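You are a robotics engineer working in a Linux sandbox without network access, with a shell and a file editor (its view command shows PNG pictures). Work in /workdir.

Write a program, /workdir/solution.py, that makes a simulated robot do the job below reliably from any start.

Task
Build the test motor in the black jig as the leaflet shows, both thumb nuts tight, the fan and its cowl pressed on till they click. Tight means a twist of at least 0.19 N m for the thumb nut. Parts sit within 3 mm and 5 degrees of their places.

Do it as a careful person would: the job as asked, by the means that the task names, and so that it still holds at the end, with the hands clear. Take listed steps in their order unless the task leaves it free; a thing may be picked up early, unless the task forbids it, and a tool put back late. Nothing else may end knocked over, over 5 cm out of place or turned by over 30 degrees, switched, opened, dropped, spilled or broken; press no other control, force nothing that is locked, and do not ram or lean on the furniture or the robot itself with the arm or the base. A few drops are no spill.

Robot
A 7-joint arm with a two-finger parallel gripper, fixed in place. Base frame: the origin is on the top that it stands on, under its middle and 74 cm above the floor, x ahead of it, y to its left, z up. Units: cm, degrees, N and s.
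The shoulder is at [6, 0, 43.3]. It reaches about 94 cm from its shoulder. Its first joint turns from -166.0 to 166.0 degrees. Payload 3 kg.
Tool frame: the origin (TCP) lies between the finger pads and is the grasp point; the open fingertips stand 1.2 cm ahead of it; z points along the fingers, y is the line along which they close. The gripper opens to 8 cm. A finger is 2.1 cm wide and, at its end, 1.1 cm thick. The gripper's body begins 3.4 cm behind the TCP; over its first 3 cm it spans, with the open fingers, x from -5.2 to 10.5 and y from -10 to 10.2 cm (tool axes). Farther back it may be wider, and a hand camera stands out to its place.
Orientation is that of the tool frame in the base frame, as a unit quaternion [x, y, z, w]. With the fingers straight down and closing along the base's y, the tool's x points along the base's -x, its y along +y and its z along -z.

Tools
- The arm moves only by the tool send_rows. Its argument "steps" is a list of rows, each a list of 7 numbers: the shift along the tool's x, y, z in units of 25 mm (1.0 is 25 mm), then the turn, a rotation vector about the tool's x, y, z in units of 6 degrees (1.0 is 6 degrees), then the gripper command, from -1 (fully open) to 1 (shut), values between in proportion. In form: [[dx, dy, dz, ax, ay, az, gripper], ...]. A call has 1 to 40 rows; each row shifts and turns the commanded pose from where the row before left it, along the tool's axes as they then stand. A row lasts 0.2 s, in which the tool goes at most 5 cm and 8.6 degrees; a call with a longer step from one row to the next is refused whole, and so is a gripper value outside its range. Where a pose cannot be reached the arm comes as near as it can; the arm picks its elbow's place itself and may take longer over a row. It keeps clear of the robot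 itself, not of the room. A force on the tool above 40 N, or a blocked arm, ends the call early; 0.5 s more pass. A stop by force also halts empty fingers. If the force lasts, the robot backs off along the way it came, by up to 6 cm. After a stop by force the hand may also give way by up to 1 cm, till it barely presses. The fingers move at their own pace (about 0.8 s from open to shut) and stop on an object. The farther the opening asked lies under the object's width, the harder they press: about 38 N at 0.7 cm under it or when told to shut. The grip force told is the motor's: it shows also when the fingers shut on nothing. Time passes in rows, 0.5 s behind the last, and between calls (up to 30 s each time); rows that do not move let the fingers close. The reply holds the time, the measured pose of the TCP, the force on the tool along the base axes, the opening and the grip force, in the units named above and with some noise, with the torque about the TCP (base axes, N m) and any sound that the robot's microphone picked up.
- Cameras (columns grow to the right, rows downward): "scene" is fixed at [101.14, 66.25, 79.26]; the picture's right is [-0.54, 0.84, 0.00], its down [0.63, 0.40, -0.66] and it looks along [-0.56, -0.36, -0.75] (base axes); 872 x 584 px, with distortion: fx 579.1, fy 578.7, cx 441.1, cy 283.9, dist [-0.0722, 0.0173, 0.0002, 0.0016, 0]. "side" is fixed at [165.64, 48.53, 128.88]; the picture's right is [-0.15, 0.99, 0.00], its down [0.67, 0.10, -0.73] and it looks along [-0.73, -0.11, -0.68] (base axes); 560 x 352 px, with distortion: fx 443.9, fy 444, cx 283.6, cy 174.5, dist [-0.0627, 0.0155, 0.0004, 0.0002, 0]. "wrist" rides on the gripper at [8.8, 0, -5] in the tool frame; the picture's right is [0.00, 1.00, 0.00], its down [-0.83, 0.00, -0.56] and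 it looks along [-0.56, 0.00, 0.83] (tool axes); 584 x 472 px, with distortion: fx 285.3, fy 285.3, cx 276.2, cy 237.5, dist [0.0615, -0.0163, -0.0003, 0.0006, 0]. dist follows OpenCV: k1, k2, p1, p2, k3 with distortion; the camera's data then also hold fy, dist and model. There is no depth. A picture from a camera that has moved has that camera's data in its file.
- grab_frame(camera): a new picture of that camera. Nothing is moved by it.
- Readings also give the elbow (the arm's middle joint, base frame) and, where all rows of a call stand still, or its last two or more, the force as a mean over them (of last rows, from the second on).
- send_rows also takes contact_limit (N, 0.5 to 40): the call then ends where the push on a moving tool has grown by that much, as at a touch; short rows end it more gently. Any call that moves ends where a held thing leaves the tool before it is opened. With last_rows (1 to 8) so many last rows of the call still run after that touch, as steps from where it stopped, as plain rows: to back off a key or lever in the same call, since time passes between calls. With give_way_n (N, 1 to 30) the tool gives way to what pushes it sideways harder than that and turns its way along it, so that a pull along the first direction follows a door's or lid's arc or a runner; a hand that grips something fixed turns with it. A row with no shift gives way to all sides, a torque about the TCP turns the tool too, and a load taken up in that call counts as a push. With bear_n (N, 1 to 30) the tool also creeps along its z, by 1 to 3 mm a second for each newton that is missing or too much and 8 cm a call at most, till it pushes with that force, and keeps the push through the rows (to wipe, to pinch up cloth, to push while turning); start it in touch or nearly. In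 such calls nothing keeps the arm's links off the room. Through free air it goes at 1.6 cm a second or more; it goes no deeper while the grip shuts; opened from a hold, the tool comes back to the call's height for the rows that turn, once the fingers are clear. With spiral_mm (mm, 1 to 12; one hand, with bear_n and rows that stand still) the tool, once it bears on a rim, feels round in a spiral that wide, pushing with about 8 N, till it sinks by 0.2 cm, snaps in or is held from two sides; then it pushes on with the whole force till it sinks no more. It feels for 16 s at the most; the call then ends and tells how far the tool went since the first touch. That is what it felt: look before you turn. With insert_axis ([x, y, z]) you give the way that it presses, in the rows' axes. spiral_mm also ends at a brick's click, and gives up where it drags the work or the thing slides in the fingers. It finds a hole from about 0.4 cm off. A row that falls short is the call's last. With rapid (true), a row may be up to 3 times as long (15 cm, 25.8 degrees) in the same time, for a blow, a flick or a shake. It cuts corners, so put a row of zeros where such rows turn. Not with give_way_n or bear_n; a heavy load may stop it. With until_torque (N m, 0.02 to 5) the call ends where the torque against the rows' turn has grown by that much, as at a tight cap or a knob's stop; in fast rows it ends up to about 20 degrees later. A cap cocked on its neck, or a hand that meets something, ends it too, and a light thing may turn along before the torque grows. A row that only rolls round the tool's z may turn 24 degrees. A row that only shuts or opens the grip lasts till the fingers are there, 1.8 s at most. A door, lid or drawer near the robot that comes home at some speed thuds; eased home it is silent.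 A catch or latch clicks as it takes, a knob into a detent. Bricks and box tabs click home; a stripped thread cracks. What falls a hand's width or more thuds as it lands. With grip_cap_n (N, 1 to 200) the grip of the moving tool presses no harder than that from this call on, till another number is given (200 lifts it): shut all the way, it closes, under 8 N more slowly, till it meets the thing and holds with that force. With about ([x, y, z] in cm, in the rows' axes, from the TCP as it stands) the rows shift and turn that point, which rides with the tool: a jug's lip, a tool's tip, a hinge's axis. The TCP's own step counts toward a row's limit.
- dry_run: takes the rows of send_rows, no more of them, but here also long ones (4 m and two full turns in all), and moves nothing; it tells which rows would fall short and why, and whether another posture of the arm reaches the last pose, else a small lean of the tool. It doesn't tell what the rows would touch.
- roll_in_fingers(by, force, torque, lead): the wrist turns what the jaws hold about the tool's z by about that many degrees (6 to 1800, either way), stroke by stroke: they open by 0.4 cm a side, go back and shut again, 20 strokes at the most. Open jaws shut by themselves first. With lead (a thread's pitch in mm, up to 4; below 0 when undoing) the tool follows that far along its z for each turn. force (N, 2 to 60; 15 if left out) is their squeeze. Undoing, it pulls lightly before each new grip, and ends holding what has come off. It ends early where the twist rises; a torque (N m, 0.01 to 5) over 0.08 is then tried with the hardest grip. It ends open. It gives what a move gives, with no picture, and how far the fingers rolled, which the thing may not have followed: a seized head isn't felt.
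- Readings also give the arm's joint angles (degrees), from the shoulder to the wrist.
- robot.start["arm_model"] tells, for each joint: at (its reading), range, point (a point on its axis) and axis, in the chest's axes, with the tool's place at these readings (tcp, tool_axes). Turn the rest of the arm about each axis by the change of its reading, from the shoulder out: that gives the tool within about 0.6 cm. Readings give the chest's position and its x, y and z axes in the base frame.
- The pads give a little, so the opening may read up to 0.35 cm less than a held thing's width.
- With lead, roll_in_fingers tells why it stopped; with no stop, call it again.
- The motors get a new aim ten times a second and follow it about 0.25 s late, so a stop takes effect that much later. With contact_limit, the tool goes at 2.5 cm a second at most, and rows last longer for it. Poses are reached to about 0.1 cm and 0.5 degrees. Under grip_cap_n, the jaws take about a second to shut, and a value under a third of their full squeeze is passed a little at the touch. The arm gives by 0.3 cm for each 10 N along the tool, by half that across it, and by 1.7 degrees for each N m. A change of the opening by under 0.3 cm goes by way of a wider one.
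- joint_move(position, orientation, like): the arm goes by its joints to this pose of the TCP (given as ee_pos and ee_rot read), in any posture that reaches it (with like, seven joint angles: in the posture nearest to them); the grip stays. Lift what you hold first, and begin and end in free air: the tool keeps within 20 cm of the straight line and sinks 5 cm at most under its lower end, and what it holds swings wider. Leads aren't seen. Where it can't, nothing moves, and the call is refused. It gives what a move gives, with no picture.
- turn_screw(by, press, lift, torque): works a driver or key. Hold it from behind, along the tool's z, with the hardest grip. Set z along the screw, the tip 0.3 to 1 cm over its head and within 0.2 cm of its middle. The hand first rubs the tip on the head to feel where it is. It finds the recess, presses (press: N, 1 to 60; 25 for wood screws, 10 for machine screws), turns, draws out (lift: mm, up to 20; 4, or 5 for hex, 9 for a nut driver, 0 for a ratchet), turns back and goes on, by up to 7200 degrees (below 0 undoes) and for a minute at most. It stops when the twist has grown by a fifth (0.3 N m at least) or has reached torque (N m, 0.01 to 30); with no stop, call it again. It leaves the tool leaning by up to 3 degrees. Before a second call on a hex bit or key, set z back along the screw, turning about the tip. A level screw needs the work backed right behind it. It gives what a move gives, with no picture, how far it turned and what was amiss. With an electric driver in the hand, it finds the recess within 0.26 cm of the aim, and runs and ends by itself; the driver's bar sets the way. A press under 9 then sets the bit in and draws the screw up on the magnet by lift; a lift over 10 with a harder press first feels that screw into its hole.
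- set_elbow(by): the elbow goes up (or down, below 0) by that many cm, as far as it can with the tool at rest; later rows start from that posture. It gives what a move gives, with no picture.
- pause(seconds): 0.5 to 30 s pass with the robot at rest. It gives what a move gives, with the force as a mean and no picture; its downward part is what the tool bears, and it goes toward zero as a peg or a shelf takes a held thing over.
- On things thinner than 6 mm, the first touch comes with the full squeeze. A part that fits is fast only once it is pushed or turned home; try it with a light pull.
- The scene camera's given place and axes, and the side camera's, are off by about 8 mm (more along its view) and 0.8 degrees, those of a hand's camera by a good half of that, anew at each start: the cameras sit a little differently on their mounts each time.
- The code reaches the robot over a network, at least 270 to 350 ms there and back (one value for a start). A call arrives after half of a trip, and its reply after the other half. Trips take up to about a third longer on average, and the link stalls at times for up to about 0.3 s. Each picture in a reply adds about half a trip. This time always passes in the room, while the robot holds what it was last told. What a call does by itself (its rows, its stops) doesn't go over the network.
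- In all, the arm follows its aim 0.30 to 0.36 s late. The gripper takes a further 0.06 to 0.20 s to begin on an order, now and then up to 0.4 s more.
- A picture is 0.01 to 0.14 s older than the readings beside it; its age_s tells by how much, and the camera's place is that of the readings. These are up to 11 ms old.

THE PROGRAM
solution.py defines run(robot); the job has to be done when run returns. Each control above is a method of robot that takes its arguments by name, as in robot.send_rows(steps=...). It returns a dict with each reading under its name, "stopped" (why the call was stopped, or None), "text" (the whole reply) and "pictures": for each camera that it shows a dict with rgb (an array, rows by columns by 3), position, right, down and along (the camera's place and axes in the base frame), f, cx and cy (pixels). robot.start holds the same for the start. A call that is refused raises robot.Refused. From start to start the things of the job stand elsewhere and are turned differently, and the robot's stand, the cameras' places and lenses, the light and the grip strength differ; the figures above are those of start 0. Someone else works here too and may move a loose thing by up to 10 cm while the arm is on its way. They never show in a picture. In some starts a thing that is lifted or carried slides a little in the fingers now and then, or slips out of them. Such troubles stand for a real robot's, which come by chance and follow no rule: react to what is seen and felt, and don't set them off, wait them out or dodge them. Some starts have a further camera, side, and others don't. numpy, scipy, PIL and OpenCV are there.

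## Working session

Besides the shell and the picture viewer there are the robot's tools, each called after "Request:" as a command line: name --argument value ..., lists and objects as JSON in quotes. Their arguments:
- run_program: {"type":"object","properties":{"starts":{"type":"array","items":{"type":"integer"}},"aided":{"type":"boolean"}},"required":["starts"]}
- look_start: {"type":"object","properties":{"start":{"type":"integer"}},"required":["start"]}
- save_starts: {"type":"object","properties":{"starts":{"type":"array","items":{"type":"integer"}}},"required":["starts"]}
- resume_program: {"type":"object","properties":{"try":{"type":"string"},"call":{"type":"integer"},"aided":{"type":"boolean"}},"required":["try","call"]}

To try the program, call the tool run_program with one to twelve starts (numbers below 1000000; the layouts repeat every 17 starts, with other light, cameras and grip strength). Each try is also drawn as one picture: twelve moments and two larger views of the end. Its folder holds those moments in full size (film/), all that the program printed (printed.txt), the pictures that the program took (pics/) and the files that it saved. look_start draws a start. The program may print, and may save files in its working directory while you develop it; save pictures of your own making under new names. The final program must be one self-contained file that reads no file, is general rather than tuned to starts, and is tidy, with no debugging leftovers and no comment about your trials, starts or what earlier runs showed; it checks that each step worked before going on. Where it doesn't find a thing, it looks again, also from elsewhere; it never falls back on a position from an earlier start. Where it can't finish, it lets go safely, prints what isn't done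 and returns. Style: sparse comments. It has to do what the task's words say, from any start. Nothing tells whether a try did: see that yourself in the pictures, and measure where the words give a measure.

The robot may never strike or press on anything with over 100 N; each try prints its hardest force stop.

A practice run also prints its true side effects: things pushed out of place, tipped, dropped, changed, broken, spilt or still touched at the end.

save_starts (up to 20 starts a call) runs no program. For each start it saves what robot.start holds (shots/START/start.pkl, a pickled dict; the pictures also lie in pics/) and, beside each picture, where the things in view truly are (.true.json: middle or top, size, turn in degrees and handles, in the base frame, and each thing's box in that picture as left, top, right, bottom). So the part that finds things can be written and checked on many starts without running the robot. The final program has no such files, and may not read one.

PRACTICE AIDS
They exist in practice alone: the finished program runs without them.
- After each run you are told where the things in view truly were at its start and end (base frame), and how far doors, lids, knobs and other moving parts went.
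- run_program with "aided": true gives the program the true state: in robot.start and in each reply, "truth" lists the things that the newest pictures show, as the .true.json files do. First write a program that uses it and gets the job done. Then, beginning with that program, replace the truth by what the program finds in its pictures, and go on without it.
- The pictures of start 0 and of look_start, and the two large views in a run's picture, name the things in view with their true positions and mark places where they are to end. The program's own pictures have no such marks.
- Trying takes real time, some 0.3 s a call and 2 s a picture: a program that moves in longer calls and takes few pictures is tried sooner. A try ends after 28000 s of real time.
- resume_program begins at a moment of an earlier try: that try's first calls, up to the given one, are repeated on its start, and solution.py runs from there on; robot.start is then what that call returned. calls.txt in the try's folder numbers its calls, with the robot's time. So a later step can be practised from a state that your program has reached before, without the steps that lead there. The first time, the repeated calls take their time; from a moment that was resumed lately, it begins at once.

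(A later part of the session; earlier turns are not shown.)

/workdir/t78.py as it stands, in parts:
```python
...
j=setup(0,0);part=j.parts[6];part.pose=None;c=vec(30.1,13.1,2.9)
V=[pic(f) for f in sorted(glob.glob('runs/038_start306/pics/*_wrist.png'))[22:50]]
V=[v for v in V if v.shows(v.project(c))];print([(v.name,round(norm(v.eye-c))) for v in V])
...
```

View /workdir/v/ends_v9.png

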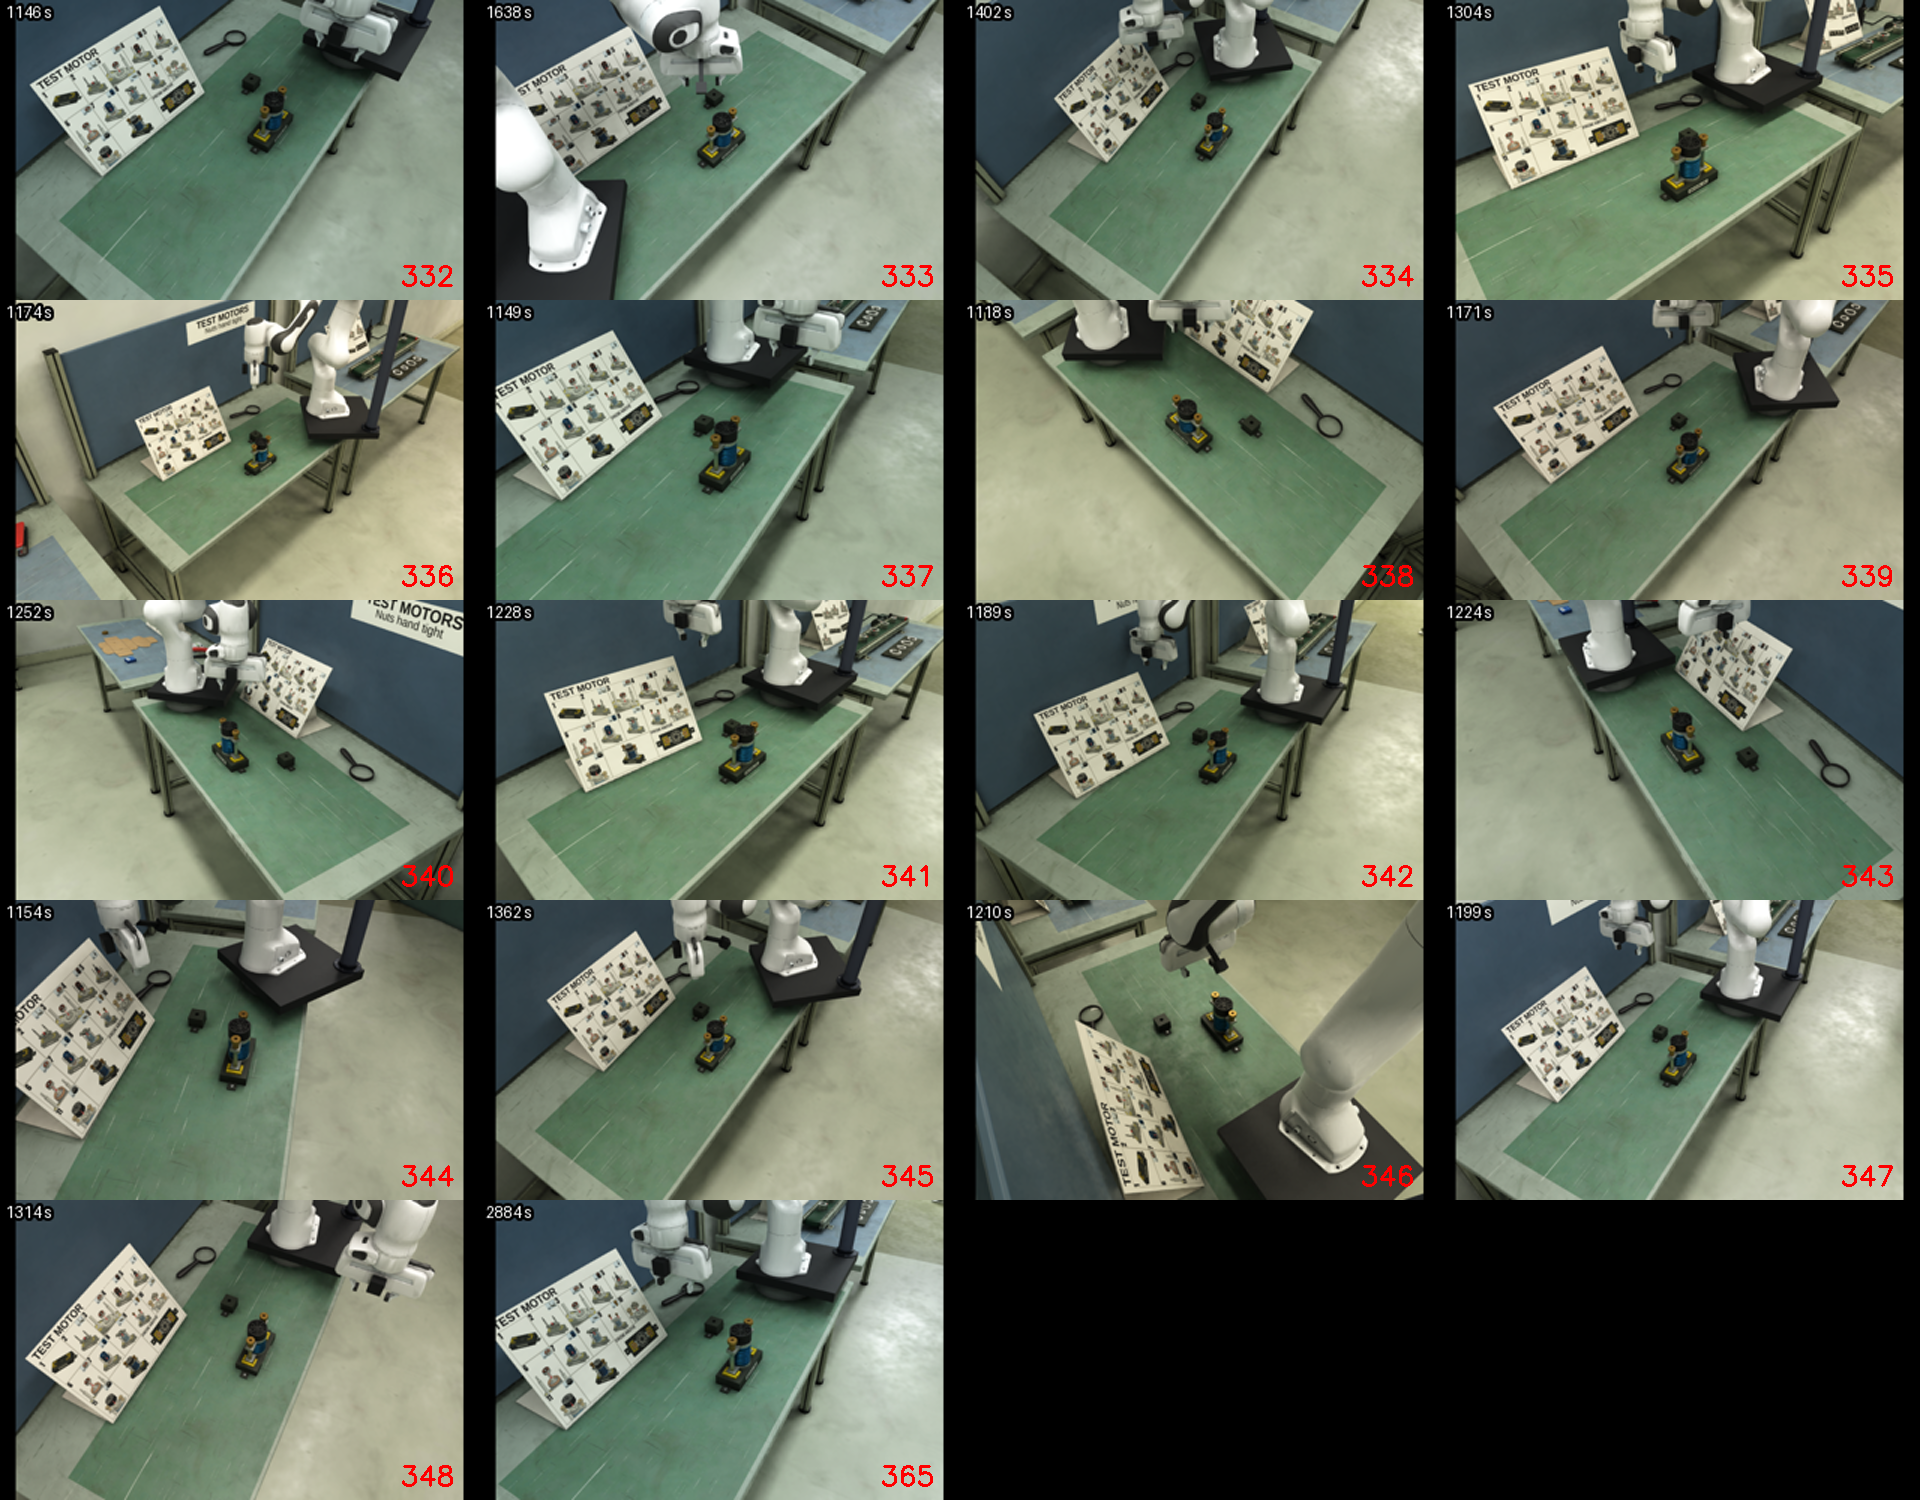

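View /workdir/runs/047_start365/film.png

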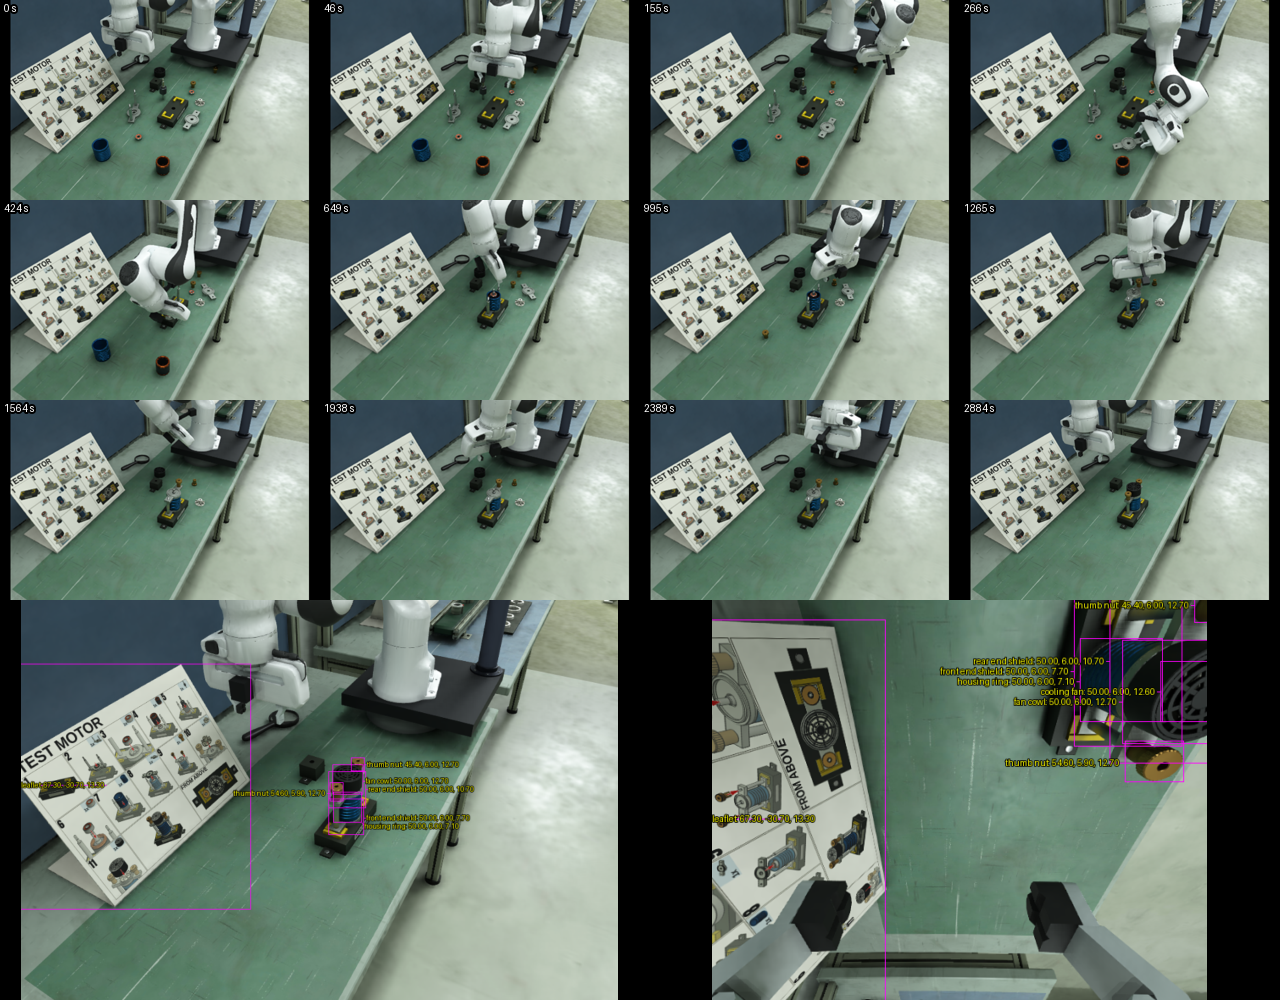

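```bash
cd /workdir; cat t84.py; ls runs/047_start365/pics | wc -l; ls runs/047_start365/pics | head -4; cmp solution.py runs/047_start365/solution.py && echo same; grep -n "#" solution.py | grep -v -- "-----" | cut -c1-150
```

```text
import cv2,numpy as np,sys,json
run=sys.argv[1];ims=[]
for n in sys.argv[2:]:
    f=f'runs/{run}/pics/{n}_wrist';im=cv2.resize(cv2.imread(f+'.png'),(400,323),interpolation=cv2.INTER_AREA)
    cv2.putText(im,n+' '+str(np.round(json.load(open(f+'.json'))['position']).astype(int)),(4,20),0,.6,(0,255,255),2);ims.append(im)
ims+=[0*ims[0]]*(-len(ims)%4)
cv2.imwrite(f'v/{run}.png',np.vstack([np.hstack(ims[i:i+4]) for i in range(0,len(ims),4)]))
570
000_scene.json
000_scene.png
000_side.json
000_side.png
same
85:# Lowest and highest warmth, greenness and lightness, as logarithms against the mat's.
154:        tones[1] -= 0.12 * np.clip(-1.4 - tones[2], 0, 1)  # the darkest places count as grey
352:# The ways a dropped part may lie, the colour that is absent round it, and those it shows from any side, from its heart outwards.
613:    rolls = abs(shape.rest[1, 2]) > 0.99  # a shield on its rim
977:# The tilt from which a part that is let go still falls upright.
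981:# Where a part is gripped (x and z on it), its width there, the hand's headings against its long axis, the height that the
982:# fingertips stay over, the hand's lean, how far the jaws are off centre and off square, and how much wider they open.
983:# The first grip is the one to mount a part with; the others serve to move it.
1219:# Merits of a match: worth a closer look, enough after that, enough among known things, and enough in any case.
1468:        doubt = min(1.3 + 0.015 * (180 - tilt_of(held)), 2)  # a part that is held aslant shows its tilt poorly
1495:# The leaflet's steps: the part, its seat in the jig (x and the height of its foot),
1496:# how far above the seat its close fit begins, how far above it a light push may end, and the hand's lean.
1584:        if step.lean and off < 1.2:  # it is caught on the rim of its pocket, between the studs
1587:        if step.kind == "nut" and off < 1.6:  # it is on its stud, so lifting it would lift the motor
1893:            with suppress(Slipped):  # the fingers may have missed a nut that is still there
```

```bash
cd /workdir; awk '$2>1500 && $2<2500{c[$4]++} END{for(k in c)print k,c[k]}' runs/047_start365/calls.txt; awk '$4=="grab_frame"{n++; if($2>1540 && !a){print "pic",n,$2;a=1} if($2>2450 && !b){print "pic",n,$2;b=1}}' runs/047_start365/calls.txt; ls runs/047_start365/pics | grep wrist.png | sed 's/_wrist.png//' | tr '\n' ' ' | cut -c1-1500
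```

```text
joint_move 219
send_rows 102
grab_frame 115
pic 158 1541.2
pic 264 2465.8
000 004 006 009 011 014 016 019 021 024 026 029 032 036 040 043 046 049 053 060 066 069 072 074 078 089 091 094 096 1007 1009 100 1011 1014 1022 1024 1027 1031 1041 1043 1045 1047 1049 1051 1053 1057 1061 1063 1065 1067 1069 106 1071 1073 1075 1077 1079 1081 1084 1097 1100 1103 1106 110 1112 1122 1129 1131 1133 1135 1137 1140 1146 1155 1161 1164 1171 117 1192 1197 1201 120 1210 1220 1224 1233 127 132 139 142 150 152 155 158 167 177 179 181 183 185 188 192 204 214 217 219 221 224 233 243 245 247 249 252 261 270 272 275 277 280 288 298 300 302 304 307 316 325 328 330 332 335 342 346 353 356 362 367 369 371 373 375 378 389 391 393 396 407 409 411 414 423 425 428 431 442 444 446 451 461 463 465 469 479 481 483 487 498 500 502 506 515 517 519 522 532 538 544 546 548 550 553 562 583 588 592 603 605 607 610 618 620 622 626 636 638 640 643 652 654 656 660 669 671 674 678 689 691 693 697 709 711 713 717 726 728 730 732 734 736 738 743 755 757 759 762 764 767 775 777 780 784 792 794 796 799 807 809 811 815 824 826 829 833 841 843 845 848 856 858 860 864 874 876 878 881 883 885 887 891 900 902 915 917 920 924 934 936 938 942 953 955 957 962 973 975 977 981 990 992 994 998 
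```

```bash
cd /workdir; python3 t84.py 047_start365 713 717 726 728 780 784 792 794 860 864 874 876 1047 1057 1084 1103
```

```text
(no output)
```

View /workdir/v/047_start365.png

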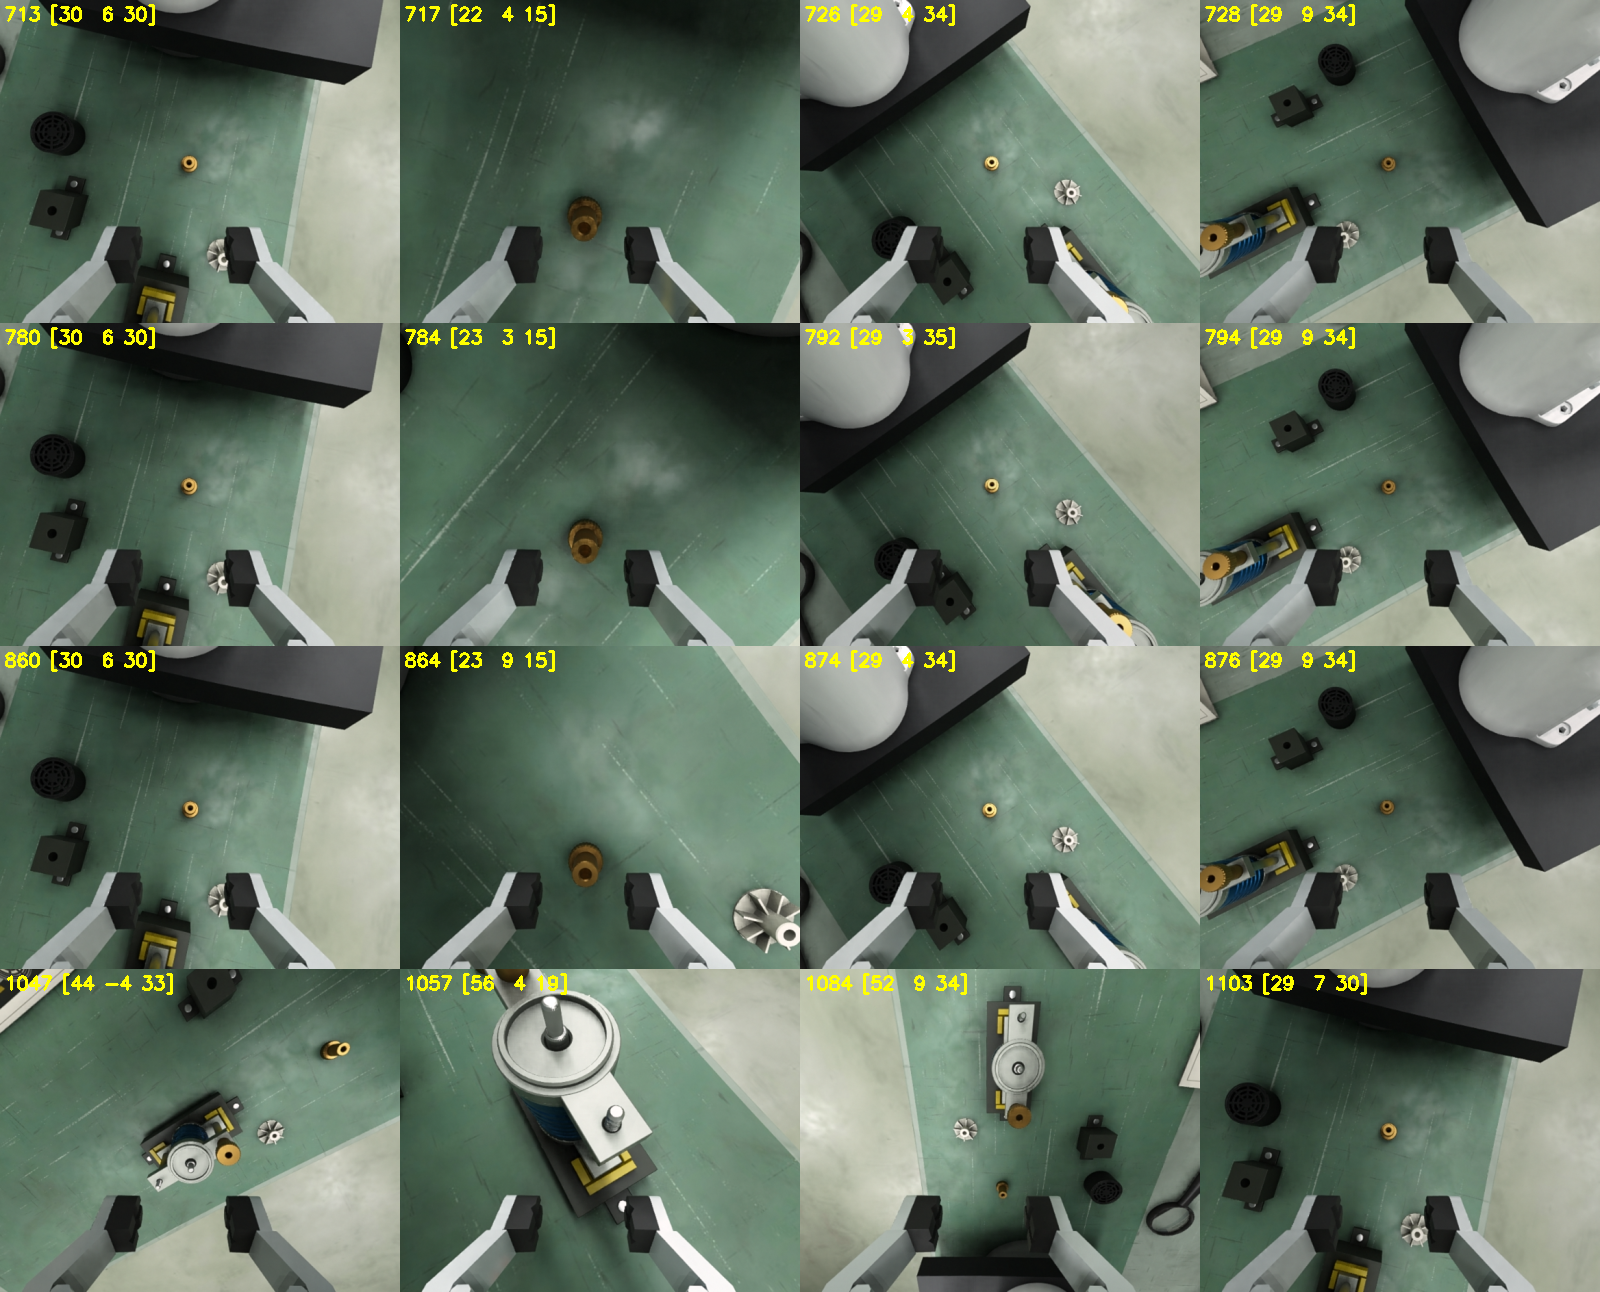

